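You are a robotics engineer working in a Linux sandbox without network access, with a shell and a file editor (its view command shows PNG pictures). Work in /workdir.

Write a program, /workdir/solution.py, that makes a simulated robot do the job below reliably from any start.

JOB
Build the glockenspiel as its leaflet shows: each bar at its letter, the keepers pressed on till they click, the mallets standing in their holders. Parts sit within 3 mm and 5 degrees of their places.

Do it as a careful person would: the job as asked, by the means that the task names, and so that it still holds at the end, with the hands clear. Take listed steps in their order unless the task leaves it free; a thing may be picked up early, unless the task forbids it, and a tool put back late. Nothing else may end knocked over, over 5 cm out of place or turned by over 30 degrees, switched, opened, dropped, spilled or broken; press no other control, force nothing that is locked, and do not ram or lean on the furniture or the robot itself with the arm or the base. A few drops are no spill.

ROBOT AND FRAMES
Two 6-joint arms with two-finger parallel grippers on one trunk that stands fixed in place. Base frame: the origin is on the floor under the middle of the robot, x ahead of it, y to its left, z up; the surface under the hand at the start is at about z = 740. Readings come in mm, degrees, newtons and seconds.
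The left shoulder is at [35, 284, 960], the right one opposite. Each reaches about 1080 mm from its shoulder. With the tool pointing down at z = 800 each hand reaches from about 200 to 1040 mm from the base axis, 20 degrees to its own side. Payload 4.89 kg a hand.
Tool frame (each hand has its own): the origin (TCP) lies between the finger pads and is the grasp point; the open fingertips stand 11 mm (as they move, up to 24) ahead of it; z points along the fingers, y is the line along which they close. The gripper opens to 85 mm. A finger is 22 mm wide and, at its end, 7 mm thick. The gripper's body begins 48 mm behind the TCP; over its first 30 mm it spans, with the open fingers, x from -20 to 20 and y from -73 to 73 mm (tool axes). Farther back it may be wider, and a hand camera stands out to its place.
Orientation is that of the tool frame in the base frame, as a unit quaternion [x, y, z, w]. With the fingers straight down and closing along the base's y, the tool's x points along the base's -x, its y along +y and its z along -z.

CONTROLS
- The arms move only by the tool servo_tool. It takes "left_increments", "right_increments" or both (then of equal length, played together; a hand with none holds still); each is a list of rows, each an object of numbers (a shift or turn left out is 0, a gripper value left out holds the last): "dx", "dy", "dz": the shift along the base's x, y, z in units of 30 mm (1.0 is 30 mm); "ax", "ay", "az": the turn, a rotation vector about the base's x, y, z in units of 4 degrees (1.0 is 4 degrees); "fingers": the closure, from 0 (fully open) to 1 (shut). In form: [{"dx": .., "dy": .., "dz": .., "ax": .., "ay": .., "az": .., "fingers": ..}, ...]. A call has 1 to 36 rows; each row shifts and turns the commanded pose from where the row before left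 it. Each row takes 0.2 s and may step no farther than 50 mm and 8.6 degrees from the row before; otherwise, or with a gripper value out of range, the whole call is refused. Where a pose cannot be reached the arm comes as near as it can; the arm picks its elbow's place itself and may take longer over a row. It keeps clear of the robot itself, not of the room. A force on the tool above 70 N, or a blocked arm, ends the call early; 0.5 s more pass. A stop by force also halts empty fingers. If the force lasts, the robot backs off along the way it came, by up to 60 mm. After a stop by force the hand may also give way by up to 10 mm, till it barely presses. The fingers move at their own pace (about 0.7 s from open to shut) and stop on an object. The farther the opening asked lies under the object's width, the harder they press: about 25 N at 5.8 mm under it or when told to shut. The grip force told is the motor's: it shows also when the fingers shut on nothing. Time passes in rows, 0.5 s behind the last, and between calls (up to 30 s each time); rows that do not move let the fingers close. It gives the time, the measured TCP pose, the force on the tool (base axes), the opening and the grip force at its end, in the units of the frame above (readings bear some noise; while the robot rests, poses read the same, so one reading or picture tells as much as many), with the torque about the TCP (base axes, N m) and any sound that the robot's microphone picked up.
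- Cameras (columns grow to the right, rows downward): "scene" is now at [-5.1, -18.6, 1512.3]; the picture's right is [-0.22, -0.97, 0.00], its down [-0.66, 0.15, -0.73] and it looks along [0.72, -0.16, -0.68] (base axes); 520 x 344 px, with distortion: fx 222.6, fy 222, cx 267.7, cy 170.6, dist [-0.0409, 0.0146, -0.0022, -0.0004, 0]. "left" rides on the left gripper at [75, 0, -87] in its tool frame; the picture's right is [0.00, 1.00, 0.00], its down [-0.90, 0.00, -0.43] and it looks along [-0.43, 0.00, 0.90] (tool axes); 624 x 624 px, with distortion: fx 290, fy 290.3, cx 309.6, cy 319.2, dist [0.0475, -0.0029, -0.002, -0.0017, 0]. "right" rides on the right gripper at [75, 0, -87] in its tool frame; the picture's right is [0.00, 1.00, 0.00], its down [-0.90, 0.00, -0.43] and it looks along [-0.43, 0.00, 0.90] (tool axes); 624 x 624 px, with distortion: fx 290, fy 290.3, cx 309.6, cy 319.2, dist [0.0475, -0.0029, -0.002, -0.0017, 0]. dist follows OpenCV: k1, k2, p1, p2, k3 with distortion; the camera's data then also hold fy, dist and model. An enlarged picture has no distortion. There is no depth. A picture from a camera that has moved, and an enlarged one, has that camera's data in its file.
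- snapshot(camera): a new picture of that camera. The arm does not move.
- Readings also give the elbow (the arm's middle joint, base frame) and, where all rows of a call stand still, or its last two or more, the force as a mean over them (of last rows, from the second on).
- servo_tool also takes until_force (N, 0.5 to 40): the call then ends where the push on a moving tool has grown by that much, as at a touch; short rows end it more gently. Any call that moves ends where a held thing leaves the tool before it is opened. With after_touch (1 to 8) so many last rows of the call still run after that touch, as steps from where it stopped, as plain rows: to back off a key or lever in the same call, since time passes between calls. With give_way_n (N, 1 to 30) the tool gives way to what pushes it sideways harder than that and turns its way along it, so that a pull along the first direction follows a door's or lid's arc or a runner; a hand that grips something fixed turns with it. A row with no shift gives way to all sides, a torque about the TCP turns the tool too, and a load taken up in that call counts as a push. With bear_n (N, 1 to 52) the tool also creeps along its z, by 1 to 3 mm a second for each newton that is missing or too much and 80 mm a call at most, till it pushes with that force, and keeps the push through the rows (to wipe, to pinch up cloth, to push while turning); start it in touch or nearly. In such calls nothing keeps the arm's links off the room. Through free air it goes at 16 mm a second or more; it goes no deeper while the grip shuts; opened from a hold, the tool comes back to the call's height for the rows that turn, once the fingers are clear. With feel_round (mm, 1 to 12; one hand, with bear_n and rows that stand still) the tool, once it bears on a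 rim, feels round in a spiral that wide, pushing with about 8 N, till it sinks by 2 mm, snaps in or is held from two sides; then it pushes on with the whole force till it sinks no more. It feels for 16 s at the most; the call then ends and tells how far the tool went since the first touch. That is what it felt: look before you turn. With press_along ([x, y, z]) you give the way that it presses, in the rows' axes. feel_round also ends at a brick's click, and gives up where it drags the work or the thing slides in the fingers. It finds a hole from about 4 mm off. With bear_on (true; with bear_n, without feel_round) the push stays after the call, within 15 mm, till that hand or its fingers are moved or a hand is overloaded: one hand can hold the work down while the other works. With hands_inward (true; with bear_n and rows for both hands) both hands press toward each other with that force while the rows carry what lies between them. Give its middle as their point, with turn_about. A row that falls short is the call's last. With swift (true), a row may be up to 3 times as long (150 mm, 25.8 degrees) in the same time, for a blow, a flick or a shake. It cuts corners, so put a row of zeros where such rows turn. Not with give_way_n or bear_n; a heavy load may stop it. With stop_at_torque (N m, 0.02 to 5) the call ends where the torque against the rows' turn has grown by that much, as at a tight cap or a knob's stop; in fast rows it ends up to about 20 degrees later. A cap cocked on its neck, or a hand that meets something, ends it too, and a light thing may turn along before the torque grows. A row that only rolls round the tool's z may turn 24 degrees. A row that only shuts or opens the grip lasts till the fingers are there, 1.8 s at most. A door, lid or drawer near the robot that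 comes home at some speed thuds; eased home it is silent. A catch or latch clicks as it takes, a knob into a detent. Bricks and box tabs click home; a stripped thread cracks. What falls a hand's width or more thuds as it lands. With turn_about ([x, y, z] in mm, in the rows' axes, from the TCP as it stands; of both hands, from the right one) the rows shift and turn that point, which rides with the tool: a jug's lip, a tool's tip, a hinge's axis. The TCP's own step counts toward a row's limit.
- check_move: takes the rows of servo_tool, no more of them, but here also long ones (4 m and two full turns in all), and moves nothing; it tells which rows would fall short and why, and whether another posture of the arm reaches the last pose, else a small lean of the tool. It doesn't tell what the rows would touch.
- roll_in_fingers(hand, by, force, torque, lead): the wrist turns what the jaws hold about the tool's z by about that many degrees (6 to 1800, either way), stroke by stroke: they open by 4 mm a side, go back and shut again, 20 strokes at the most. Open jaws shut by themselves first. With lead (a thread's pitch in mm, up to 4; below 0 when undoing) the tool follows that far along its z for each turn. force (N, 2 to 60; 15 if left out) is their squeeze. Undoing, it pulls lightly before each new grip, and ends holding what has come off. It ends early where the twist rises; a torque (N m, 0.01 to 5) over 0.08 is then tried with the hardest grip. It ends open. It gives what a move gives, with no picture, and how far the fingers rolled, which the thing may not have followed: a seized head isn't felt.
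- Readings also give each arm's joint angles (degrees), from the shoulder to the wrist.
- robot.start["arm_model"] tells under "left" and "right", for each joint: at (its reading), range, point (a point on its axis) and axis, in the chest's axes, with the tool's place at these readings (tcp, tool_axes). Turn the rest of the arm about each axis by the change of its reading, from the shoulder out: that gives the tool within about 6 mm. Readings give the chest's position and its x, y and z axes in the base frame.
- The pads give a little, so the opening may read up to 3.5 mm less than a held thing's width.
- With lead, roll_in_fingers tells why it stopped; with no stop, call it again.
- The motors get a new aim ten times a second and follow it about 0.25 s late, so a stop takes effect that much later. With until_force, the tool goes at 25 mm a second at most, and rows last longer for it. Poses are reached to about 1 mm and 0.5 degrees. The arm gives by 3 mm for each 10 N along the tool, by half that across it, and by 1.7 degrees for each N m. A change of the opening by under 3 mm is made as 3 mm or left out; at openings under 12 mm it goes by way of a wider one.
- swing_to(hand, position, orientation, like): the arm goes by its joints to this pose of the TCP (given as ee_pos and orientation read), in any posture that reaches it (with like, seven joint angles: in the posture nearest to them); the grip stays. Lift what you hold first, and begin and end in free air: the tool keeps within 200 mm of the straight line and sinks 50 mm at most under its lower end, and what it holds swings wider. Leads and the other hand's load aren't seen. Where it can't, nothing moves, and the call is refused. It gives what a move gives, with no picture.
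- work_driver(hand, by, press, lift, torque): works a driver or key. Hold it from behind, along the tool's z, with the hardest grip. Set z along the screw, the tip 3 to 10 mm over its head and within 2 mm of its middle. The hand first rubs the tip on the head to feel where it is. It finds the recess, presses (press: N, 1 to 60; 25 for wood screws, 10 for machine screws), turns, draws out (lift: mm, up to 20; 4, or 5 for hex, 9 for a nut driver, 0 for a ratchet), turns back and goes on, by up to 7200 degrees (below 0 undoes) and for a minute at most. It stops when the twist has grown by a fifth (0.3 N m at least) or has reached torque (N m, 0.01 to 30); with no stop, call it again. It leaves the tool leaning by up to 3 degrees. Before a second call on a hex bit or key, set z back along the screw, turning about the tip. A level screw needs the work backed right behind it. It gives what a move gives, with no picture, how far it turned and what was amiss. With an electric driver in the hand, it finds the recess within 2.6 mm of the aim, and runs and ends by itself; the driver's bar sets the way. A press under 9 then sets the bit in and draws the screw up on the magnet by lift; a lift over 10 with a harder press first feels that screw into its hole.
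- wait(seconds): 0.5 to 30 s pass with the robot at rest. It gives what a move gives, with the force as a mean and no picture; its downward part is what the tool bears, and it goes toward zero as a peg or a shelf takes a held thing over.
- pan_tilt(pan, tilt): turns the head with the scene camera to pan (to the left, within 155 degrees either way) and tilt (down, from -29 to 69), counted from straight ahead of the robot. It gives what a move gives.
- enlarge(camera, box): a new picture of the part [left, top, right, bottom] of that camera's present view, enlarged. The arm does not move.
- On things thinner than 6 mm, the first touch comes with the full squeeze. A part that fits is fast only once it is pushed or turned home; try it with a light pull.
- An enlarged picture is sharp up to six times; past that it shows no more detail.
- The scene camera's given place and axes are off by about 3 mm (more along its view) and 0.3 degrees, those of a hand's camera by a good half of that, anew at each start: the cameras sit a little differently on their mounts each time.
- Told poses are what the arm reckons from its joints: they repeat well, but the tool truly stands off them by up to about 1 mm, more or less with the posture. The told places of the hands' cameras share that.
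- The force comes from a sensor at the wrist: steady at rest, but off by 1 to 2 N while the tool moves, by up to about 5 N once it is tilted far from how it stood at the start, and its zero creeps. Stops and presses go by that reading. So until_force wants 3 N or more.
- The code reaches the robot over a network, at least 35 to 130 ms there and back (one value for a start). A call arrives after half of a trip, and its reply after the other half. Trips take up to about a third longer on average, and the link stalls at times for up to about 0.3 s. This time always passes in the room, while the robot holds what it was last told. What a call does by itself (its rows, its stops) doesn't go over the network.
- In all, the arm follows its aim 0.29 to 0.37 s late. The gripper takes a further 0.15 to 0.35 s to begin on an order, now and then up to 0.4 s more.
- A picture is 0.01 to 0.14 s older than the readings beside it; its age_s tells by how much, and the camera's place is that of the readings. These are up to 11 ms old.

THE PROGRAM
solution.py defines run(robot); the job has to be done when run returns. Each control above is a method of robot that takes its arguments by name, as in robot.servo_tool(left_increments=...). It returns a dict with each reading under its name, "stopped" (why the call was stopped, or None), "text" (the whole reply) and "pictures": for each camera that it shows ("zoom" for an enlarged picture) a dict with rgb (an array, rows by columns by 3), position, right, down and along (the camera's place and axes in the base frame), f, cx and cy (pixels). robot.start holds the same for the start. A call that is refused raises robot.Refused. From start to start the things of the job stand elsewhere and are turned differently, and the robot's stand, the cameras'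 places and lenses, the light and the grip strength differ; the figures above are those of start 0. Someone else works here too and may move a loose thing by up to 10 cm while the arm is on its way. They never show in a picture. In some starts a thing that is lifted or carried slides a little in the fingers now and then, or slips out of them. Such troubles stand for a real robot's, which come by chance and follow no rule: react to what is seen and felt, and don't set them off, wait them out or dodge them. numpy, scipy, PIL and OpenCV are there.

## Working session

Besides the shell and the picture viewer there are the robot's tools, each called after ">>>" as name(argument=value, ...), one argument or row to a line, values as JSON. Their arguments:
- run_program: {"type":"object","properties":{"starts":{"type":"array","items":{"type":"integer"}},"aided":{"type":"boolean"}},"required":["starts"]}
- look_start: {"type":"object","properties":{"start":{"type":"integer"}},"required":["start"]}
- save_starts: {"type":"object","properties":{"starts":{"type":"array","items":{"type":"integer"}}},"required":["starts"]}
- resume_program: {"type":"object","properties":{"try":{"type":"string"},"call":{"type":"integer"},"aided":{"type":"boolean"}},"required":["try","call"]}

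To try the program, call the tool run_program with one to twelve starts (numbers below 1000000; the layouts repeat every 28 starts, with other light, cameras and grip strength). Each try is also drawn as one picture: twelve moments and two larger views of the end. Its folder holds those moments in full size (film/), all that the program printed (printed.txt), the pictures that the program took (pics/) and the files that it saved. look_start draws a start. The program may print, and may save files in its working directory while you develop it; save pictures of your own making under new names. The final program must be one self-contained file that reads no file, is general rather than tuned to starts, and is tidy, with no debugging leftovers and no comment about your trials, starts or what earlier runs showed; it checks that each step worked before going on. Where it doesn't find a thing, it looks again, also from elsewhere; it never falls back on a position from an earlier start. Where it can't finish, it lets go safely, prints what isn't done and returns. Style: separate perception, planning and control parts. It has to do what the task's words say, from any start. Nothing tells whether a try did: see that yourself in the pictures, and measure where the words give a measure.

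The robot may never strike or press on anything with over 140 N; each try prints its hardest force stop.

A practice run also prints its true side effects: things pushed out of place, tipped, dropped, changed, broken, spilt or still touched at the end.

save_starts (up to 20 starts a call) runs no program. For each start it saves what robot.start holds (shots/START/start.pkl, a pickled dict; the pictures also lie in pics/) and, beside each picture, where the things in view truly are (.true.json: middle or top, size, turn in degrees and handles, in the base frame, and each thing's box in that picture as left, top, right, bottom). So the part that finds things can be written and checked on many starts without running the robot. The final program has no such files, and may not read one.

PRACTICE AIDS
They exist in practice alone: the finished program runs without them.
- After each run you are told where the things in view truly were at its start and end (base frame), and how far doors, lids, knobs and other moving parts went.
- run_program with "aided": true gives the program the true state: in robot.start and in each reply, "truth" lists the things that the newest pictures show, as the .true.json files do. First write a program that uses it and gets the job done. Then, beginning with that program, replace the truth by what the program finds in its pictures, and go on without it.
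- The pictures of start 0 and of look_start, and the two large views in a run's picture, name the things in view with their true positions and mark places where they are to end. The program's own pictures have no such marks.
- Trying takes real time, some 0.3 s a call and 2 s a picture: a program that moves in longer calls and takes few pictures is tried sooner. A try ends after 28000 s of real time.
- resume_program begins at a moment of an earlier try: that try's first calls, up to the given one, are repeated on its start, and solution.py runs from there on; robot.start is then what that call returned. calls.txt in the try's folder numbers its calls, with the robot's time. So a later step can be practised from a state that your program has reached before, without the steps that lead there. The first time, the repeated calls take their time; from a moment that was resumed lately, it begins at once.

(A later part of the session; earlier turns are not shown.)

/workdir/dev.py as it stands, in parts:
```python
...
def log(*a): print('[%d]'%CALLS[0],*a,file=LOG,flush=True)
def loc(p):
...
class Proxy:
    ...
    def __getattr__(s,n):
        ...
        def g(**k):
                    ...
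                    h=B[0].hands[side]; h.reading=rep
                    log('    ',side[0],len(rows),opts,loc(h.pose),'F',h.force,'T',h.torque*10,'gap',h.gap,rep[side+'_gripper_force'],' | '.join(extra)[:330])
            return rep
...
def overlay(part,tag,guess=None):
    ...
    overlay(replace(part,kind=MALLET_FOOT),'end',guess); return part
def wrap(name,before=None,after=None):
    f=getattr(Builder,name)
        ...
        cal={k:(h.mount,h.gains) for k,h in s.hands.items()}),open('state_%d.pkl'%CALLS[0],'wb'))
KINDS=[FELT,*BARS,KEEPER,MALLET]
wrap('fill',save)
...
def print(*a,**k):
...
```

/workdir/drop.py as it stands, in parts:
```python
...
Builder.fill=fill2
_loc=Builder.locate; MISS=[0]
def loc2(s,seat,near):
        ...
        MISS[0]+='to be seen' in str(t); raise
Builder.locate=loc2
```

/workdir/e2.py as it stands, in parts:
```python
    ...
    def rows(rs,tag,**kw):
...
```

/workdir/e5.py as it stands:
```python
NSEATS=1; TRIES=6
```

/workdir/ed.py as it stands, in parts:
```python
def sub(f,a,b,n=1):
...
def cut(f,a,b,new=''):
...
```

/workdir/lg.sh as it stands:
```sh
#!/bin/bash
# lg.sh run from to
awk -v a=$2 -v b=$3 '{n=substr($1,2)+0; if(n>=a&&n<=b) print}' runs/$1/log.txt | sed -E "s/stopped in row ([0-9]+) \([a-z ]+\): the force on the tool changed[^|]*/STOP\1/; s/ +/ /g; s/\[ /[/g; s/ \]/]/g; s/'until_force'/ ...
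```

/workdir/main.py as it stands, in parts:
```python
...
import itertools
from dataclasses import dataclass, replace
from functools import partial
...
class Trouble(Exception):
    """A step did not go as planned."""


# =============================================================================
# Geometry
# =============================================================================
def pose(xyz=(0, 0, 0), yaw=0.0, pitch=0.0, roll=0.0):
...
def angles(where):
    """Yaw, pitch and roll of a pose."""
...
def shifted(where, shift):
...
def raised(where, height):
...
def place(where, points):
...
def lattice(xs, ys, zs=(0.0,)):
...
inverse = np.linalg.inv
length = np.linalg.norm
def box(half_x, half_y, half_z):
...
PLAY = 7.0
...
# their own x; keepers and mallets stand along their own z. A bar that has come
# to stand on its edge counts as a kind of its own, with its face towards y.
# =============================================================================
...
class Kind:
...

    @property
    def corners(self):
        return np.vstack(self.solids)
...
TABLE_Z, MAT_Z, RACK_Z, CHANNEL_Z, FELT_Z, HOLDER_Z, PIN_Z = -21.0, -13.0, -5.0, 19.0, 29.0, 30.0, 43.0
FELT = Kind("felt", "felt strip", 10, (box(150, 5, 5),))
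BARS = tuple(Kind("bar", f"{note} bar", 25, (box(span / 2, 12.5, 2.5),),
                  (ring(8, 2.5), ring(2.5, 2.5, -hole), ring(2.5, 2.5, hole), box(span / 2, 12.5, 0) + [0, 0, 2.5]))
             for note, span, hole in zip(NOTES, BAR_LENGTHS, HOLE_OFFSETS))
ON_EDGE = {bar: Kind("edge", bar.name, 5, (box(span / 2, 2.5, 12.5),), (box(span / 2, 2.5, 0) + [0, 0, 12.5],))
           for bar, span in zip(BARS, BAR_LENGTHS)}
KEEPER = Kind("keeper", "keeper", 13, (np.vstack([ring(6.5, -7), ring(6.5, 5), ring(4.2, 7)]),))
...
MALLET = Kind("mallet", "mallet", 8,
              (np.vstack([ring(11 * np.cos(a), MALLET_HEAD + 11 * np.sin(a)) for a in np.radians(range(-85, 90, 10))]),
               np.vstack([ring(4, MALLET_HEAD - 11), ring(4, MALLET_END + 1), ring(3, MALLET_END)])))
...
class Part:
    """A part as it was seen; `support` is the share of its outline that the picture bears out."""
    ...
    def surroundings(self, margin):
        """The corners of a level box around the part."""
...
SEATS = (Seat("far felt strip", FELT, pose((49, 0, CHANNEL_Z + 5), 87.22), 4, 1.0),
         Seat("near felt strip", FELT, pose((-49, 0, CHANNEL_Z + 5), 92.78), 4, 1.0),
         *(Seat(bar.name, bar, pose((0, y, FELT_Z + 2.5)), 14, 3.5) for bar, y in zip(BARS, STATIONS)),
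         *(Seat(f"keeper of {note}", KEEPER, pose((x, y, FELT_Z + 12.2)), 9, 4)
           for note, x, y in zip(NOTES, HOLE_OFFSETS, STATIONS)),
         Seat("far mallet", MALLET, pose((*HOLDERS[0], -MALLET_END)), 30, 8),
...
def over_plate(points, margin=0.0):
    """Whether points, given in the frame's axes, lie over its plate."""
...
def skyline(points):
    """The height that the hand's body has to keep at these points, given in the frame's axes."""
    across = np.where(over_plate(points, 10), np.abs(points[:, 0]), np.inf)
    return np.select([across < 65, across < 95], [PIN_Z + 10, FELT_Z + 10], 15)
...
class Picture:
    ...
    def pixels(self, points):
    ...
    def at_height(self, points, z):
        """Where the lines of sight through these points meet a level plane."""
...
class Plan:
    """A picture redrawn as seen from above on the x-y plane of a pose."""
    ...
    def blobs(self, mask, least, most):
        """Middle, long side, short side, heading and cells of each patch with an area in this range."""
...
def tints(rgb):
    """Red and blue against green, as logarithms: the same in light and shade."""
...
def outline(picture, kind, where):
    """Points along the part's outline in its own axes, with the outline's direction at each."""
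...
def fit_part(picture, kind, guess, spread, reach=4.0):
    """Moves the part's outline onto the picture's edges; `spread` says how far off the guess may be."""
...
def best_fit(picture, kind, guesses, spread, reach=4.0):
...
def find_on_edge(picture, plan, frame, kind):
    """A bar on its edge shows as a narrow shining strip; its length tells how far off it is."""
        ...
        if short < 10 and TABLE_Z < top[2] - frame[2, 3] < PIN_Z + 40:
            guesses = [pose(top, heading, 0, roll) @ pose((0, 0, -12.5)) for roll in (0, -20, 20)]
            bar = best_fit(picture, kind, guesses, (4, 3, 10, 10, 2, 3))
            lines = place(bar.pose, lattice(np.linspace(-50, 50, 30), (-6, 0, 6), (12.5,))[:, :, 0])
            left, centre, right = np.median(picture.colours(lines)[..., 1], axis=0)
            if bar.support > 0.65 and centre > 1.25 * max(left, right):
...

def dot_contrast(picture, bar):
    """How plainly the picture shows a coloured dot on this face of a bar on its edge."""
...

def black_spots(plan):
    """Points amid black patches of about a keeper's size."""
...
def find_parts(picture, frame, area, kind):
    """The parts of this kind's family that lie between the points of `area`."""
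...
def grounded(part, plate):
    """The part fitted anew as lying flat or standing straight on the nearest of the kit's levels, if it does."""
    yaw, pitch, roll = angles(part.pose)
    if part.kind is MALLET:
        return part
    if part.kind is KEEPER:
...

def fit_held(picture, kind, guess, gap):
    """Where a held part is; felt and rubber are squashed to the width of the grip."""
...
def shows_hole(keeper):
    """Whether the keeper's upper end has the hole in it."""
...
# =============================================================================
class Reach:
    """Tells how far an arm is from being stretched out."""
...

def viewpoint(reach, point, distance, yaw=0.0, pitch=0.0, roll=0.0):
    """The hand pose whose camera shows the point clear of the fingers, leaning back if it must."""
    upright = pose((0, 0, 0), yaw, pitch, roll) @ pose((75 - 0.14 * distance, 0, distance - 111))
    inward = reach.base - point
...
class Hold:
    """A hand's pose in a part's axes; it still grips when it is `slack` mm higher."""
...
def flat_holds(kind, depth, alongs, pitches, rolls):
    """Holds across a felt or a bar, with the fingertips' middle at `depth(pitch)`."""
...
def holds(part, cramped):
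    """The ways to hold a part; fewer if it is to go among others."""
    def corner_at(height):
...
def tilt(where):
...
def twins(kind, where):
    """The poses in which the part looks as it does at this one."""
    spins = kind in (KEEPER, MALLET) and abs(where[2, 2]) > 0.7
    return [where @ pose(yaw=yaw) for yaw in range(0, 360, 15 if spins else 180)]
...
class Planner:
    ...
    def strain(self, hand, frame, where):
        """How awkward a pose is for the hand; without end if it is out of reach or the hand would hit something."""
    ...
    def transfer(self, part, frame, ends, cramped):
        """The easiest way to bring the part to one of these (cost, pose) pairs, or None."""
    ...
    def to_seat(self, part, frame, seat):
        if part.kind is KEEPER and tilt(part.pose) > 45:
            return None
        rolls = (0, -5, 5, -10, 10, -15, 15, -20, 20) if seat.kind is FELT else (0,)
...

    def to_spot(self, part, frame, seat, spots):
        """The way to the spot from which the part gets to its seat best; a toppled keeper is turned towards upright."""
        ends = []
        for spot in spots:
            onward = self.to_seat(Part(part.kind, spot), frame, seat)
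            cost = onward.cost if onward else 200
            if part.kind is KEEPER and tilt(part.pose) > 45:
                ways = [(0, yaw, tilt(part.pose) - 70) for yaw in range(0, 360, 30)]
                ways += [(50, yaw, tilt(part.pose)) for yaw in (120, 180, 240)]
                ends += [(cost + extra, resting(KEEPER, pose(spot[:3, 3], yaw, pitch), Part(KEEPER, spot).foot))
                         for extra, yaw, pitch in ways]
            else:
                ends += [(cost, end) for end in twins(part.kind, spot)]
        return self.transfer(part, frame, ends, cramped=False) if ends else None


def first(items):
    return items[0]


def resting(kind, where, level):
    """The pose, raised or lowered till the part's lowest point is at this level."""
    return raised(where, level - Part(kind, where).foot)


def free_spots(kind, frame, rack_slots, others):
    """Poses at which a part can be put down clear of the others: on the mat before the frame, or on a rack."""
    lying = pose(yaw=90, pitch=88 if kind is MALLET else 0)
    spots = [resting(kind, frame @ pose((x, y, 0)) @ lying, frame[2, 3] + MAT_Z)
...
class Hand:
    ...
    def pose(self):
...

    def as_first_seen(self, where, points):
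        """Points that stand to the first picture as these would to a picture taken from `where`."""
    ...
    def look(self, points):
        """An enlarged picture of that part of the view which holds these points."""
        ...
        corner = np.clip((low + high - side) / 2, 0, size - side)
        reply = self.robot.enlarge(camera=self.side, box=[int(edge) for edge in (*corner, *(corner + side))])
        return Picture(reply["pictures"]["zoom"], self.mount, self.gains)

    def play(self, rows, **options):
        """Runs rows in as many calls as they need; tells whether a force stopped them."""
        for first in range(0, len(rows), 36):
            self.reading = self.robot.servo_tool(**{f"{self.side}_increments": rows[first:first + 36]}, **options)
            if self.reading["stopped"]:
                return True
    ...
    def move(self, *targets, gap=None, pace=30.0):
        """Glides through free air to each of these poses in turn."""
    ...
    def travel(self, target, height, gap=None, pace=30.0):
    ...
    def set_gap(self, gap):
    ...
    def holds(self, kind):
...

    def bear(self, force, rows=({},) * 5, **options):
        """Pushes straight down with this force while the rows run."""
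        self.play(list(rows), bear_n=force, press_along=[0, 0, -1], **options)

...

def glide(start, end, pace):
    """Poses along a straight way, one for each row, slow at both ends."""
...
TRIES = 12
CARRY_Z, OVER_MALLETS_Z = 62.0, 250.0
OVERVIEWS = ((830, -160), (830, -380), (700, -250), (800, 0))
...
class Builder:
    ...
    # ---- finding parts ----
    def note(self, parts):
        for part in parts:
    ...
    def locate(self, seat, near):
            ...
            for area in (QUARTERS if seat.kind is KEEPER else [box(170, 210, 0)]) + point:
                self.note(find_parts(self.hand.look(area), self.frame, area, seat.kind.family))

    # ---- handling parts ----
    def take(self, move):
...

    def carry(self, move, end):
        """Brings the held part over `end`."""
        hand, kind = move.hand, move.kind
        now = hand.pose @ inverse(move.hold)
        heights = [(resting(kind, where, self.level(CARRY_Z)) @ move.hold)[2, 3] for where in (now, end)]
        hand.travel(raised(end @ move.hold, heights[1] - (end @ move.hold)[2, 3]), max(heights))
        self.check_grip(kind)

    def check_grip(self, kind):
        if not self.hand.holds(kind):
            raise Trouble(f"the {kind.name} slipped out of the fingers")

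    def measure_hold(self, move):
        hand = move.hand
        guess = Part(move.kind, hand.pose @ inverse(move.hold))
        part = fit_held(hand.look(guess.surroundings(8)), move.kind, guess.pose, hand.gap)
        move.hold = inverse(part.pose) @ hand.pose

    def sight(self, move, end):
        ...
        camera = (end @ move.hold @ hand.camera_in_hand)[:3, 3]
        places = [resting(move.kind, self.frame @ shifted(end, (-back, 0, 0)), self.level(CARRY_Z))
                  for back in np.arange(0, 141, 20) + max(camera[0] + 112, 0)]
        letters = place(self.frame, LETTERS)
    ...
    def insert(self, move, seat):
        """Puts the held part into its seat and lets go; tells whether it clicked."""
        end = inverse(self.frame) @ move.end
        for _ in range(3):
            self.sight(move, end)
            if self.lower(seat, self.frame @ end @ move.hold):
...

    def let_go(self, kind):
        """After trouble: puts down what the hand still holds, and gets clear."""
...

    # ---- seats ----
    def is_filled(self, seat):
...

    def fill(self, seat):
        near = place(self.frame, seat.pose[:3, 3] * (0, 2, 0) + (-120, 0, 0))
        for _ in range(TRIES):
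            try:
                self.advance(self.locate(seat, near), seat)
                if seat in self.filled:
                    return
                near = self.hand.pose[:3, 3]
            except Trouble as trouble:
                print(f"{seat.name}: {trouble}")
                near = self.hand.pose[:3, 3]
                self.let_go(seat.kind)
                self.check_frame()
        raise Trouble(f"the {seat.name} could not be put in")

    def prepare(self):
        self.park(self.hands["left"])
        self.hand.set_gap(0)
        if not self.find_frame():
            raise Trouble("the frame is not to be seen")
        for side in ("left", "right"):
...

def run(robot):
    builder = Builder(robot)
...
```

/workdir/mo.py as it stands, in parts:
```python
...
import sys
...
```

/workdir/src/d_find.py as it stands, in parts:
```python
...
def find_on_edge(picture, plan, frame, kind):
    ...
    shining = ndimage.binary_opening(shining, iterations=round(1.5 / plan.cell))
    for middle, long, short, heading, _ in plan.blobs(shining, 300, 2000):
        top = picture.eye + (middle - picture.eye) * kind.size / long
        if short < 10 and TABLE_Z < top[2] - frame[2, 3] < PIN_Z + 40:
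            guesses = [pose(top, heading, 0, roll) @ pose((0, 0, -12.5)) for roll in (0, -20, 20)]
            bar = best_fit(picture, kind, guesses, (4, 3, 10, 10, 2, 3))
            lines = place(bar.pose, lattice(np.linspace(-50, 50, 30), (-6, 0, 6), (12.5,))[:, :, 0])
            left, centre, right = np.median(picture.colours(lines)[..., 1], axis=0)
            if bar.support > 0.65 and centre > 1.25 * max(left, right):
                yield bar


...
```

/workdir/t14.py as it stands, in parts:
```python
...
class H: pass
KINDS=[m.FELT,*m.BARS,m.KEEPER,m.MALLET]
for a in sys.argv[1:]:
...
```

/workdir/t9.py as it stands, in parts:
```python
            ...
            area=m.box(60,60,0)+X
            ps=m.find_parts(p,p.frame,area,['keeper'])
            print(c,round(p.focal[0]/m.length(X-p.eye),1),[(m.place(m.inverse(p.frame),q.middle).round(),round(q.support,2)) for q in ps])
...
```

```bash
cd /workdir && cat > p1.py <<'EOF'
from ed import *
# ---- base, kit
sub('src/a_base.py','''    """A step did not go as planned."""
''','''    """A step did not go as planned."""


class Lost(Exception):
    """A thing is nowhere to be seen."""
''')
sub('src/a_base.py','from dataclasses import','from contextlib import suppress\nfrom dataclasses import')
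sub('src/b_kit.py','(box(span / 2, 2.5, 12.5),), (box(span / 2, 2.5, 0) + [0, 0, 12.5],))','(box(span / 2, 2.5, 12.5) - [0, 0, 12.5],), (box(span / 2, 2.5, 0),))')
sub('src/b_kit.py','''# to stand on its edge counts as a kind of its own, with its face towards y.''','''# to stand on its edge is a kind of its own: it hangs from its origin and faces y.''')
sub('src/b_kit.py','''"""The height that the hand's body has to keep at these points''','''"""The height that the hand's body or a carried part has to keep at these points''')
sub('src/b_kit.py','''at these points, given in the frame's axes."""
    across = np.where(over_plate''','''at points given in the frame's axes."""
    across = np.where(over_plate''')
# ---- finder
sub('src/d_find.py','''            guesses = [pose(top, heading, 0, roll) @ pose((0, 0, -12.5)) for roll in (0, -20, 20)]
            bar = best_fit(picture, kind, guesses, (4, 3, 10, 10, 2, 3))
            lines = place(bar.pose, lattice(np.linspace(-50, 50, 30), (-6, 0, 6), (12.5,))[:, :, 0])
''','''            bar = best_fit(picture, kind, [pose(top, heading, 0, roll) for roll in (0, -20, 20)], (4, 3, 10, 10, 2, 3))
            lines = place(bar.pose, lattice(np.linspace(-50, 50, 30), (-6, 0, 6))[:, :, 0])
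''')
cut('src/d_find.py','def dot_contrast','def black_spots','')
sub('src/d_find.py','''def fit_held(''','''def fit_from_side(picture, kind, guess):
    """A bar on its edge, from a picture of its y side; it faces the other way if no dot shows there."""
    guesses = [raised(guess, rise) @ pose(pitch=lean) for rise in range(-15, 16, 5) for lean in (-4, 0, 4)]
    bar = best_fit(picture, kind, guesses, (2, 0.5, 5, 10, 3, 0.3))
    side = Plan(picture, bar.pose @ pose((0, 2.5, -12.5), roll=-90), 30, 5, 1.0)
    colours = np.median(np.stack(tints(side.rgb), -1), axis=1)
    dot = length(np.median(colours[26:35], axis=0) - np.median(np.r_[colours[:18], colours[-18:]], axis=0))
    return bar if dot > 0.2 else replace(bar, pose=bar.pose @ pose(yaw=180))


def fit_held(''')
# ---- planning
sub('src/e_plan.py','''    if part.kind is MALLET:
        return [Hold(''','''    if part.kind.family == "edge":
        alongs = np.linspace(-1, 1, 9) * (part.kind.size / 2 - 12)
        return [replace(hold, pose=pose(yaw=yaw) @ hold.pose) for yaw in (0, 180)
                for hold in flat_holds(part.kind, corner_at(-11), alongs, (15, 0, -15), (0,))]
    if part.kind is MALLET:
        return [Hold(''')
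sub('src/e_plan.py','''    spins = kind in (KEEPER, MALLET)''','''    if kind.family == "edge":
        return [where]
    spins = kind in (KEEPER, MALLET)''')
sub('src/e_plan.py','''        if part.kind is KEEPER and tilt(part.pose) > 45:
            return None''','''        if part.kind is not seat.kind or tilt(part.pose) > 45 and part.kind is KEEPER:
            return None''')
cut('src/e_plan.py','    def to_spot','def first(','''    def to_spot(self, part, frame, seat, spots):
        """The way to the spot from which the part gets to its seat best."""
        ends = []
        for spot in spots:
            onward = self.to_seat(Part(part.kind, spot), frame, seat)
            ends += [((onward.cost if onward else 200) + cost, resting(part.kind, end, Part(part.kind, spot).foot))
                     for cost, end in ways_to_set_down(part, frame, spot)]
        return self.transfer(part, frame, ends, cramped=False) if ends else None


def ways_to_set_down(part, frame, spot):
    """Cost and pose for letting go of the part at a spot. A toppled one is tipped to fall the right way up."""
    if part.kind is KEEPER and tilt(part.pose) > 45:
        righted = [(0, pose(spot[:3, 3], yaw, tilt(part.pose) - 70)) for yaw in range(0, 360, 30)]
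        return righted + [(50, pose(spot[:3, 3], yaw, tilt(part.pose))) for yaw in (120, 180, 240)]
    if part.kind.family == "edge":
        face_known = not over_plate(place(inverse(frame), part.middle), 20)
        return [(0, spot @ pose(yaw=yaw, roll=30 * face_known)) for yaw in (0, 180)]
    return [(0, end) for end in twins(part.kind, spot)]


def carry_height(move, frame, start, end):
    """The height over the plate at which the held part clears all under the hand's way from `start` to `end`."""
    body = place(inverse(move.hold), np.vstack([move.kind.corners * share for share in (0.2, 0.6, 1)]))
    return max(skyline(place(inverse(frame) @ hand, body)).max() for hand in (start, *glide(start, end, 10))) + CLEARANCE


''')
sub('src/e_plan.py','''class Reach:''','''CLEARANCE = 9.0


class Reach:''')
s=open('src/f_move.py').read(); i=s.index('def glide'); g=s[i:]; open('src/f_move.py','w').write(s[:i].rstrip()+'\n')
sub('src/e_plan.py','def viewpoint(',g+'\n\ndef viewpoint(')
# ---- control
cut('src/f_move.py','''    @property
    def torque''','    def as_first_seen','''    def order(self, control, **arguments):
        try:
            return control(**arguments)
        except self.robot.Refused as refusal:
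            raise Trouble(f"the robot refused: {refusal}") from refusal

''')
sub('src/f_move.py','''        reply = self.robot.enlarge(camera=self.side, box=[int(edge) for edge in (*corner, *(corner + side))])
''','''        window = [int(edge) for edge in (*corner, *(corner + side))]
        reply = self.order(self.robot.enlarge, camera=self.side, box=window)
''')
sub('src/f_move.py','''        for first in range(0, len(rows), 36):
            self.reading = self.robot.servo_tool(**{f"{self.side}_increments": rows[first:first + 36]}, **options)
''','''        for done in range(0, len(rows), 36):
            options[f"{self.side}_increments"] = rows[done:done + 36]
            self.reading = self.order(self.robot.servo_tool, **options)
''')
sub('src/f_move.py','''    def bear(self, force, rows=({},) * 5, **options):
        """Pushes straight down with this force while the rows run."""
        self.play(list(rows), bear_n''','''    def bear(self, force, **options):
        """Pushes straight down with this force for a second."""
        self.play([{}] * 5, bear_n''')
sub('dev.py',"h.torque*10","np.array(rep[side+'_ft_torque'])*10")
# ---- job
sub('src/g_job.py','CARRY_Z, OVER_MALLETS_Z = 62.0, 250.0','CARRY_Z, OVER_MALLETS_Z, LANE_X = 62.0, 250.0, -145.0')
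cut('src/g_job.py','    def note(','    # ---- handling parts','''    def is_seated(self, part):
        """Whether this is one of the parts that are already in."""
        seats = [self.frame @ seat.pose for seat in self.filled if seat.kind.family == part.kind.family]
        return any(length(part.picture.at_height(part.middle, seat[2, 3]) - seat[:3, 3]) < 12
                   and (part.kind not in BARS or abs(part.pose[:3, 0] @ seat[:3, 0]) > 0.99) for seat in seats)

    def note(self, parts):
        for part in parts:
            known = [other for other in self.loose
                     if other.kind.family == part.kind.family and length((other.middle - part.middle)[:2]) < 10]
            if not self.is_seated(part) and all(part.support > other.support - 0.1 for other in known):
                self.loose[:] = [other for other in self.loose if other not in known] + [part]

    def look_from_side(self, bar):
        """Looks at a bar on its edge from the robot's side of it, for its true height and for its face."""
        where = bar.pose @ pose(yaw=180 * (bar.pose[0, 1] > 0))
        heading = angles(where)[0]
        self.view(place(pose(bar.middle, heading), (0, 130, 0)), 200, (heading + 90) % 180 - 90)
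        return fit_from_side(self.hand.look(bar.surroundings(25)), bar.kind, where)

    def examine(self, hint):
        """Looks closely at a place where a part was seen; gives the part that is there, if any."""
        self.loose.remove(hint)
        self.view(hint.middle, 170 + 0.45 * hint.kind.size)
        area = hint.surroundings(25)
        parts = find_parts(self.hand.look(area), self.frame, area, hint.kind)
        self.note(parts)
        parts = [part for part in parts if part in self.loose and part.kind is hint.kind]
        if not parts:
            return None
        part = min(parts, key=lambda part: length(part.middle - hint.middle))
        self.loose.remove(part)
        if part.kind.family == "edge":
            return self.look_from_side(part)
        part = grounded(part, self.frame[2, 3])
        if part.kind is KEEPER and tilt(part.pose) < 45 and shows_hole(part):
            part.pose = part.pose @ pose(pitch=180)
        return part

    def locate(self, seat, near):
        """Finds a loose part for the seat, first where one was seen, then all over the table."""
        kinds = (seat.kind, ON_EDGE.get(seat.kind, seat.kind))
        views = [(kind, point, yaw + turn) for turn in (0, -40) for kind in dict.fromkeys(kinds)
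                 for points, yaw in zip(SURVEYS, (0, 20))
                 for point in sorted(place(self.frame, points), key=lambda point: length(point - near))]
        while True:
            for _ in range(12):
                hints = [part for part in self.loose if part.kind in kinds]
                if not hints:
                    break
                part = self.examine(min(hints, key=lambda hint: length(hint.middle - near) + 500 * (hint.support < 0.7)))
                if part:
                    return part
            if not views:
                raise Lost(f"no {seat.kind.name} is to be seen")
            kind, point, yaw = views.pop(0)
            self.view(point, 300, yaw)
            for area in (QUARTERS if kind is KEEPER else [box(170, 210, 0)]) + point:
                self.note(find_parts(self.hand.look(area), self.frame, area, kind))

''')
cut('src/g_job.py','    def carry(','    def check_grip','''    def carry(self, move, end):
        """Brings the held part over `end`, no higher than its way calls for."""
        hand, kind = move.hand, move.kind
        level = self.level(carry_height(move, self.frame, hand.pose, end @ move.hold))
        start, end = (resting(kind, where, level) @ move.hold for where in (hand.pose @ inverse(move.hold), end))
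        hand.travel(end, max(start[2, 3], end[2, 3]))
        self.check_grip(kind)

    def line_up(self, move, end):
        """Brings the held part over the mat to before its seat, so that it crosses the frame by the shortest way."""
        now = inverse(self.frame) @ move.hand.pose @ inverse(move.hold)
        if move.kind in (FELT, MALLET) or over_plate(now[:3, 3]):
            return
        if now[0, 3] > LANE_X + 30:
            self.carry(move, self.frame @ shifted(now, (LANE_X - now[0, 3], 0, 0)))
        self.carry(move, self.frame @ shifted(end, (LANE_X - end[0, 3], 0, 0)))

''')
sub('src/g_job.py','''        places = [resting(move.kind, self.frame @ shifted(end, (-back, 0, 0)), self.level(CARRY_Z))
''','''        places = [resting(move.kind, self.frame @ shifted(end, (-back, 0, 0)), self.level(CARRY_Z))
''')
sub('src/g_job.py','''        end = inverse(self.frame) @ move.end
        for _ in range(3):''','''        end = inverse(self.frame) @ move.end
        self.line_up(move, end)
        for _ in range(3):''')
cut('src/g_job.py','    def let_go(','    # ---- seats','''    def let_go(self):
        """After trouble: puts down what the hand still holds, and gets clear."""
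        move, hand, self.held = self.held, self.hand, None
        if move and hand.holds(move.kind):
            spots = free_spots(move.kind, self.frame, self.rack_slots, self.loose)
            ends = [move.start, *(end for spot in spots for end in twins(move.kind, spot))]
            move.end = min(ends, key=lambda end: self.planner.strain(hand, self.frame, end @ move.hold))
            self.put_down(move)
        elif hand.squeezes:
            hand.set_gap(hand.gap + PLAY)
            hand.move(hand.pose @ pose((0, 0, 40)))

''')
cut('src/g_job.py','    def fill(','    def prepare','''    def fill(self, seat):
        near, upset = place(self.frame, seat.pose[:3, 3] * (0, 2, 0) + (-120, 0, 0)), False
        for _ in range(TRIES):
            try:
                if upset:
                    self.let_go()
                    self.check_frame()
                self.advance(self.locate(seat, near), seat)
                upset = False
            except Trouble as trouble:
                print(f"{seat.name}: {trouble}")
                upset = True
            if seat in self.filled:
                return
            near = self.hand.pose[:3, 3]
        raise Trouble(f"the {seat.name} could not be put in")

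''')
sub('src/g_job.py','raise Trouble("the frame is not to be seen")','raise Lost("the frame is not to be seen")')
s=open('src/g_job.py').read(); i=s.index('def run(robot)')
open('src/g_job.py','w').write(s[:i].rstrip()+'''

    def withdraw(self):
        """Lets go of anything still held, and takes the hand away from the work."""
        while self.held or self.hand.squeezes and self.hand.gap > 3:
            with suppress(Trouble):
                self.let_go()
        with suppress(Trouble):
            self.park(self.hand)


def run(robot):
    builder = Builder(robot)
    try:
        builder.build()
    except (Trouble, Lost) as trouble:
        print(f"Stopped: {trouble}")
    builder.withdraw()
    left = [seat.name for seat in SEATS if seat not in builder.filled]
    print("Not done: " + ", ".join(left) if left else "The glockenspiel is built.")
''')
sub('src/g_job.py','''        while self.held or self.hand.squeezes and self.hand.gap > 3:
            with suppress(Trouble):
                self.let_go()
        with suppress(Trouble):
            self.park(self.hand)
''','''        for step in (self.let_go, self.let_go, partial(self.park, self.hand)):
            with suppress(Trouble):
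                step()
''')
EOF
python3 p1.py && python3 mk.py && python3 -m pyflakes main.py; grep -n "def sight" -A14 main.py; sed -i "s/,\['keeper'\])/,m.KEEPER)/" t9.py; sed -i 's/seat.kind.family)/seat.kind)/' t14.py
```

```text
376:def sight_misses(camera, told, seen, points):
377-    """By how many mm the lines of sight from `told` through `seen` miss these points, were the camera at `camera`."""
378-    rays = place(inverse(told), seen)
379-    rays /= length(rays, axis=-1, keepdims=True)
380-    return np.cross(rays, place(inverse(camera), points))
381-
382-
383-def track_frame(picture, frame):
384-    """The frame's pose as this picture shows it, or None if too few letters show."""
385-    letters = read_letters(picture, frame)
386-    if len(letters) < 3:
387-        return None
388-    numbers, seen = map(np.array, zip(*letters))
389-    spread = np.array([3, 3, 0.7, 0.1, 0.01, 1.0])
390-
--
1326:    def sight(self, move, end):
1327-        """Holds the part where the camera also shows the frame's letters, and measures both."""
1328-        hand = move.hand
1329-        camera = (end @ move.hold @ hand.camera_in_hand)[:3, 3]
1330-        places = [resting(move.kind, self.frame @ shifted(end, (-back, 0, 0)), self.level(CARRY_Z))
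1331-                  for back in np.arange(0, 141, 20) + max(camera[0] + 112, 0)]
1332-        letters = place(self.frame, LETTERS)
1333-        places.sort(key=lambda over: hand.would_show(shifted(over @ move.hold, (10, 0, 0)), letters).sum() < 4)
1334-        for over in places[:4]:
1335-            self.carry(move, over)
1336-            if self.track():
1337-                return self.stand_mallet(move, end) if move.kind is MALLET else self.measure_hold(move)
1338-        raise Trouble("the frame's letters do not show")
1339-
1340-    def stand_mallet(self, move, end):
python3.13: No module named pyflakes
```

```bash
cd /workdir && cat > p1.py <<'EOF'
from ed import *
sub('src/g_job.py','''        """Brings the held part over `end`, no higher than its way calls for."""''','''        """Brings the held part to `end`, or as far over it as its way calls for."""''')
sub('src/g_job.py','''        level = self.level(carry_height(move, self.frame, hand.pose, end @ move.hold))
''','''        level = max(self.level(carry_height(move, self.frame, hand.pose, end @ move.hold)), Part(kind, end).foot)
''')
sub('dev.py','KINDS=[FELT,*BARS,KEEPER,MALLET]','KINDS=[FELT,*BARS,KEEPER,MALLET,*ON_EDGE.values()]')
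sub('dev.py','def wrap(name','''_ffs=fit_from_side
def fit_from_side(picture,kind,guess):
    part=_ffs(picture,kind,guess); log('  side s%.2f'%part.support,loc(guess),'->',loc(part.pose)); overlay(part,'side',guess); return part
def wrap(name''')
sub('t14.py','KINDS=[m.FELT,*m.BARS,m.KEEPER,m.MALLET]','KINDS=[m.FELT,*m.BARS,m.KEEPER,m.MALLET,*m.ON_EDGE.values()]')
cut('drop.py','_loc=Builder.locate','Builder.locate=loc2','#')
EOF
python3 p1.py && python3 mk.py e5.py 033_start17 136 033_start22 118 033_start24 361 033_start20 138
```

```text
[271.2, 224.3, 682.3, 268.1]
```

>>> resume_program(
  try="033_start17",
  call=136,
  aided=true,
)

```text
start 17: the program ran to its end; ended at 625 s after 177 calls; force stops 0; side effects: none; picture: runs/034_start17/film.png
truly, at the start (base frame, mm): felt strip middle [813.0, -114.0, 753.0], turned -90.0 degrees; mallet middle [702.0, -93.0, 761.0], turned 0.0 degrees; felt strip middle [776.0, -114.0, 753.0], turned -90.0 degrees; mallet middle [737.0, -125.0, 761.0], turned 180.0 degrees; low c note bar middle [879.0, 173.0, 758.0], turned 0.0 degrees; d note bar middle [936.0, -401.0, 758.0], turned 0.0 degrees; e note bar middle [993.0, 173.0, 758.0], turned 0.0 degrees; f note bar middle [822.0, -401.0, 758.0], turned 0.0 degrees; g note bar middle [822.0, 173.0, 758.0], turned 0.0 degrees; a note bar middle [993.0, -401.0, 758.0], turned 0.0 degrees; b note bar middle [936.0, 173.0, 758.0], turned 0.0 degrees; high c note bar middle [879.0, -401.0, 758.0], turned 0.0 degrees; rubber keeper middle [745.0, 20.0, 755.0], turned 92.0 degrees; rubber keeper middle [739.0, -282.0, 755.0], turned 67.0 degrees; rubber keeper middle [730.0, 99.0, 755.0], turned 29.0 degrees; rubber keeper middle [698.0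, -369.0, 755.0], turned 47.0 degrees
truly, at the end (base frame, mm): felt strip middle [990.0, -95.0, 785.0], turned -93.0 degrees; mallet middle [702.0, -93.0, 761.0], turned 0.0 degrees; felt strip middle [891.0, -96.0, 785.0], turned -87.0 degrees; mallet middle [737.0, -125.0, 761.0], turned 180.0 degrees; low c note bar middle [940.0, 37.0, 792.0], turned 90.0 degrees; d note bar middle [938.0, -126.0, 802.0], turned 62.0 degrees; e note bar middle [993.0, 173.0, 758.0], turned 0.0 degrees; f note bar middle [822.0, -401.0, 758.0], turned 0.0 degrees; g note bar middle [822.0, 173.0, 758.0], turned 0.0 degrees; a note bar middle [993.0, -401.0, 758.0], turned 0.0 degrees; b note bar middle [936.0, 173.0, 758.0], turned 0.0 degrees; high c note bar middle [879.0, -401.0, 758.0], turned 0.0 degrees; rubber keeper middle [745.0, 20.0, 755.0], turned 92.0 degrees; rubber keeper middle [739.0, -282.0, 755.0], turned 67.0 degrees; rubber keeper middle [730.0, 99.0, 755.0], turned 29.0 degrees; rubber keeper middle [698.0, -369.0, 755.0], turned 47.0 degrees
Stopped: no D bar is to be seen
Not done: D bar, E bar, F bar, G bar, A bar, B bar, high C bar, keeper of low C, keeper of D, keeper of E, keeper of F, keeper of G, keeper of A, keeper of B, keeper of high C, far mallet, near mallet
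```

```bash
cd /workdir && ./lg.sh 034_start17 0 999 | head -30; python3 t22.py 034_start17 175,220,1
```

```text
[138] SEAT D bar t 272.3
[190] examine D bar [-3.8 -33.5 45.4] s0.9 -> None
[212] examine D bar [-1.4 -16.4 27.1] s0.8 -> None
[218] examine D bar [-7.1 -33.5 50.5] s0.6 -> None
[276] examine D bar [-6.1 -34.0 50.7] s0.9 -> None
[298] examine D bar [-0.8 -18.5 25.5] s0.8 -> None
[304] examine D bar [-2.3 -30.8 42.5] s0.7 -> None
[310] PRINT Stopped: no D bar is to be seen
[311] r 1 {} [21.1 -407.4 191.3 -19.6 -11.3 3.2] F [0.2 0. -0.1] T [-0.2 0.2 -0.3] gap 8.1 0.0 
[313] PRINT Not done: D bar, E bar, F bar, G bar, A bar, B bar, high C bar, keeper of low C, keeper of D, keeper of E, keeper of F, keeper of G, keeper of A, keeper of B, keeper of high C, far mallet, near malletTraceback (most recent call last):
  File "/workdir/t22.py", line 12, in <module>
    print(run,c,loc(p,q.pose),'%.2f'%q.support,'dots %.2f %.2f'%tuple(m.dot_contrast(p,q.pose@m.pose(yaw=y)) for y in (0,180)))
                                                                ~~~~~^^^^^^^^^^^^^^^^^^^^^^^^^^^^^^^^^^^^^^^^^^^^^^^^^^^^^^^^^
  File "/workdir/t22.py", line 12, in <genexpr>
    print(run,c,loc(p,q.pose),'%.2f'%q.support,'dots %.2f %.2f'%tuple(m.dot_contrast(p,q.pose@m.pose(yaw=y)) for y in (0,180)))
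                                                                      ^^^^^^^^^^^^^^
AttributeError: module 'main' has no attribute 'dot_contrast'
```

```bash
cd /workdir && sed -i "s/,'dots %.2f.*$/)/" t22.py && python3 mo.py 034_start17 p188 p190 p218
```

```text
(no output)
```

View /workdir/v/a.png

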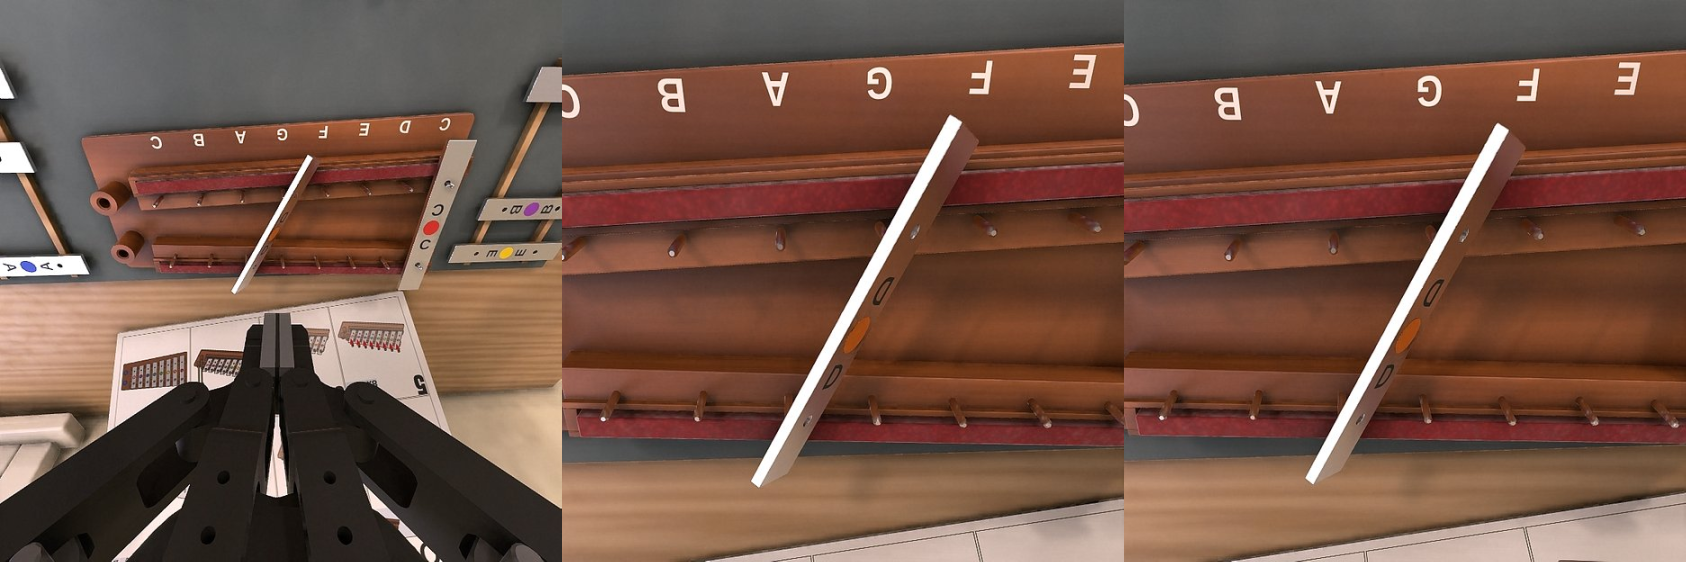

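```bash
cd /workdir && cat > t24.py <<'EOF'
from t9 import *
from scipy import ndimage
np.set_printoptions(suppress=True,linewidth=200,precision=1)
run=sys.argv[1]; c,x,y,z,k=map(int,sys.argv[2].split(','))
p=P(run,c); kind=m.ON_EDGE[m.BARS[k]]; frame=p.frame
plan=m.Plan(p,m.pose(m.place(frame,(x,y,z))),95,70,0.4)
green=plan.rgb[...,1]
beside=cv2.morphologyEx(green,cv2.MORPH_OPEN,np.ones((round(10/plan.cell),)*2))
sh=(green>1.3*beside+15)&(np.hypot(*m.tints(plan.rgb))<0.35)
sh2=ndimage.binary_opening(sh,iterations=round(1.5/plan.cell))
im=np.clip(plan.rgb,0,255).astype(np.uint8); im2=im.copy(); im2[sh]=(0,0,255); im2[sh2]=(0,255,0)
for b in plan.blobs(sh2,300,2000): print(b[:4])
for q in m.find_on_edge(p,plan,frame,kind): print(q.support,m.place(m.inverse(frame),q.middle))
montage([im,im2],2,'v/a.png',1)
EOF
python3 t24.py 034_start17 190,-4,-33,33,1
```

```text
(array([ 940.1, -130.8,  794.5]), np.float64(161.4099507060237), np.float64(5.5819943572866375), np.float64(151.67993659952728))
```

View /workdir/v/a.png

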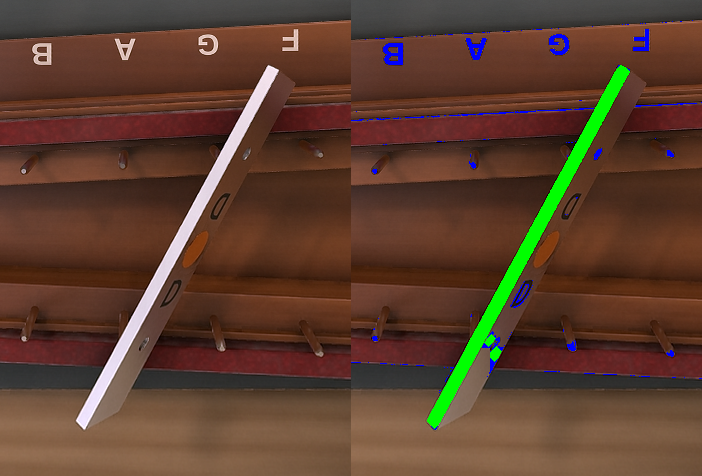

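```bash
cd /workdir && cat >> t24.py <<'EOF'
im=np.clip(p.rgb*1.2,0,255).astype(np.uint8).copy(); ims=[]
for middle,long,short,heading,_ in plan.blobs(sh2,300,2000):
    top=p.eye+(middle-p.eye)*kind.size/long
    for roll in (0,-20,20):
        q=m.fit_part(p,kind,m.pose(top,heading,0,roll),(4,3,10,10,2,3))
        lines=m.place(q.pose,m.lattice(np.linspace(-50,50,30),(-6,0,6))[:,:,0])
        print(roll,q.support,m.place(m.inverse(frame),q.middle),m.angles(q.pose),np.median(p.colours(lines)[...,1],axis=0))
        i=im.copy()
        for u in p.pixels(m.place(q.pose,m.outline(p,q.kind,q.pose)[0])): cv2.circle(i,(int(round(u[0])),int(round(u[1]))),1,(0,255,0),-1)
        ims.append(i)
montage(ims,3,'v/a.png',0.8)
EOF
python3 t24.py 034_start17 190,-4,-33,33,1
```

```text
(array([ 940.1, -130.8,  794.5]), np.float64(161.4099507060237), np.float64(5.5819943572866375), np.float64(151.67993659952728))
0 0.4234679280376713 [ -6.6 -33.2  48.1] [151.3   1.4  -1.8] [ 55.3 216.7  38.9]
-20 0.48685609488175585 [ -6.4 -34.1  52.3] [151.2  -2.2 -21.1] [ 61.6 217.5  38. ]
20 0.5590287584244769 [ -6.4 -34.1  51.6] [152.5  -1.9  14.9] [ 55.3 217.4  36.7]
```

```bash
cd /workdir && cat > p1.py <<'EOF'
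from ed import *
cut('src/d_find.py','    for middle, long, short, heading, _ in plan.blobs(shining','def black_spots','''    for middle, long, short, heading, _ in plan.blobs(shining, 300, 2000):
        scale = kind.size / long
        top = pose(picture.eye + (middle - picture.eye) * scale, heading)
        lines = place(top, lattice(np.linspace(-50, 50, 30), (-6, 0, 6))[:, :, 0])
        left, centre, right = np.median(picture.colours(lines)[..., 1], axis=0)
        if short * scale < 7.5 and centre > 1.3 * max(left, right) and TABLE_Z < top[2, 3] - frame[2, 3] < PIN_Z + 40:
            yield Part(kind, top, 1 - abs(short * scale - kind.width) / 10, picture)


''')
sub('src/g_job.py','area = hint.surroundings(25)','area = hint.surroundings(50 if hint.kind.family == "edge" else 25)')
EOF
python3 p1.py && python3 mk.py && python3 t22.py 033_start17 139,179,1 033_start22 121,159,1 033_start24 364,403,7 033_start20 141,182,2 034_start17 190,190,1 && python3 mk.py e5.py 033_start17 136 033_start22 118 033_start24 361 033_start20 138
```

```text
033_start17 159 [ -5.3 -37.   51.6 151.5   0.    0. ] 0.82
033_start22 139 [-38.4 -86.6  43.3 143.5   0.    0. ] 0.83
033_start22 141 [-39.8 -89.3  49.8 144.9   0.    0. ] 0.97
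033_start24 366 [ -40.5 -166.5   24.4 -172.     0.     0. ] 0.85
033_start24 380 [ -40.3 -166.8   21.8 -172.     0.     0. ] 0.82
033_start24 382 [ -39.6 -165.9   21.2 -172.     0.     0. ] 0.84
034_start17 190 [ -6.  -33.6  48.9 151.7   0.    0. ] 1.00
[271.2, 224.3, 682.3, 268.1]
```

```bash
cd /workdir && sed -i 's/short \* scale < 7.5/short * scale < 9/' src/d_find.py && python3 mk.py && python3 t22.py 033_start17 139,179,1 033_start22 121,159,1 033_start24 364,403,7 033_start20 141,182,2 && python3 mk.py e5.py 033_start17 136 033_start22 118 033_start24 361 033_start20 138
```

```text
033_start17 141 [ -0.4 -37.1  45.6 152.    0.    0. ] 0.70
033_start17 155 [ 12.4 -54.7  -5.  151.9   0.    0. ] 0.66
033_start17 159 [ -5.3 -37.   51.6 151.5   0.    0. ] 0.82
033_start17 161 [  1.7 -13.7  19.8 151.5   0.    0. ] 0.73
033_start22 139 [-38.4 -86.6  43.3 143.5   0.    0. ] 0.83
033_start22 141 [-39.8 -89.3  49.8 144.9   0.    0. ] 0.97
033_start24 366 [ -40.5 -166.5   24.4 -172.     0.     0. ] 0.85
033_start24 380 [ -40.3 -166.8   21.8 -172.     0.     0. ] 0.82
033_start24 382 [ -39.6 -165.9   21.2 -172.     0.     0. ] 0.84
[271.2, 224.3, 682.3, 268.1]
```

>>> resume_program(
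  try="033_start17",
  call=136,
  aided=true,
)

```text
start 17: the program ran to its end; ended at 490 s after 110 calls; force stops 0; side effects: none; picture: runs/035_start17/film.png
truly, at the start (base frame, mm): felt strip middle [813.0, -114.0, 753.0], turned -90.0 degrees; mallet middle [702.0, -93.0, 761.0], turned 0.0 degrees; felt strip middle [776.0, -114.0, 753.0], turned -90.0 degrees; mallet middle [737.0, -125.0, 761.0], turned 180.0 degrees; low c note bar middle [879.0, 173.0, 758.0], turned 0.0 degrees; d note bar middle [936.0, -401.0, 758.0], turned 0.0 degrees; e note bar middle [993.0, 173.0, 758.0], turned 0.0 degrees; f note bar middle [822.0, -401.0, 758.0], turned 0.0 degrees; g note bar middle [822.0, 173.0, 758.0], turned 0.0 degrees; a note bar middle [993.0, -401.0, 758.0], turned 0.0 degrees; b note bar middle [936.0, 173.0, 758.0], turned 0.0 degrees; high c note bar middle [879.0, -401.0, 758.0], turned 0.0 degrees; rubber keeper middle [745.0, 20.0, 755.0], turned 92.0 degrees; rubber keeper middle [739.0, -282.0, 755.0], turned 67.0 degrees; rubber keeper middle [730.0, 99.0, 755.0], turned 29.0 degrees; rubber keeper middle [698.0, -369.0, 755.0], turned 47.0 degrees
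truly, at the end (base frame, mm): felt strip middle [989.0, -99.0, 785.0], turned -93.0 degrees; mallet middle [702.0, -93.0, 761.0], turned 0.0 degrees; felt strip middle [890.0, -99.0, 785.0], turned -87.0 degrees; mallet middle [737.0, -125.0, 761.0], turned 180.0 degrees; low c note bar middle [939.0, 34.0, 792.0], turned 90.0 degrees; d note bar middle [940.0, -4.0, 792.0], turned -90.0 degrees; e note bar middle [993.0, 173.0, 758.0], turned 0.0 degrees; f note bar middle [822.0, -401.0, 758.0], turned 0.0 degrees; g note bar middle [822.0, 173.0, 758.0], turned 0.0 degrees; a note bar middle [993.0, -401.0, 758.0], turned 0.0 degrees; b note bar middle [936.0, 173.0, 758.0], turned 0.0 degrees; high c note bar middle [879.0, -401.0, 758.0], turned 0.0 degrees; rubber keeper middle [745.0, 20.0, 755.0], turned 92.0 degrees; rubber keeper middle [739.0, -282.0, 755.0], turned 67.0 degrees; rubber keeper middle [730.0, 99.0, 755.0], turned 29.0 degrees; rubber keeper middle [698.0, -369.0, 755.0], turned 47.0 degrees
Not done: E bar, F bar, G bar, A bar, B bar, high C bar, keeper of low C, keeper of D, keeper of E, keeper of F, keeper of G, keeper of A, keeper of B, keeper of high C, far mallet, near mallet
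```

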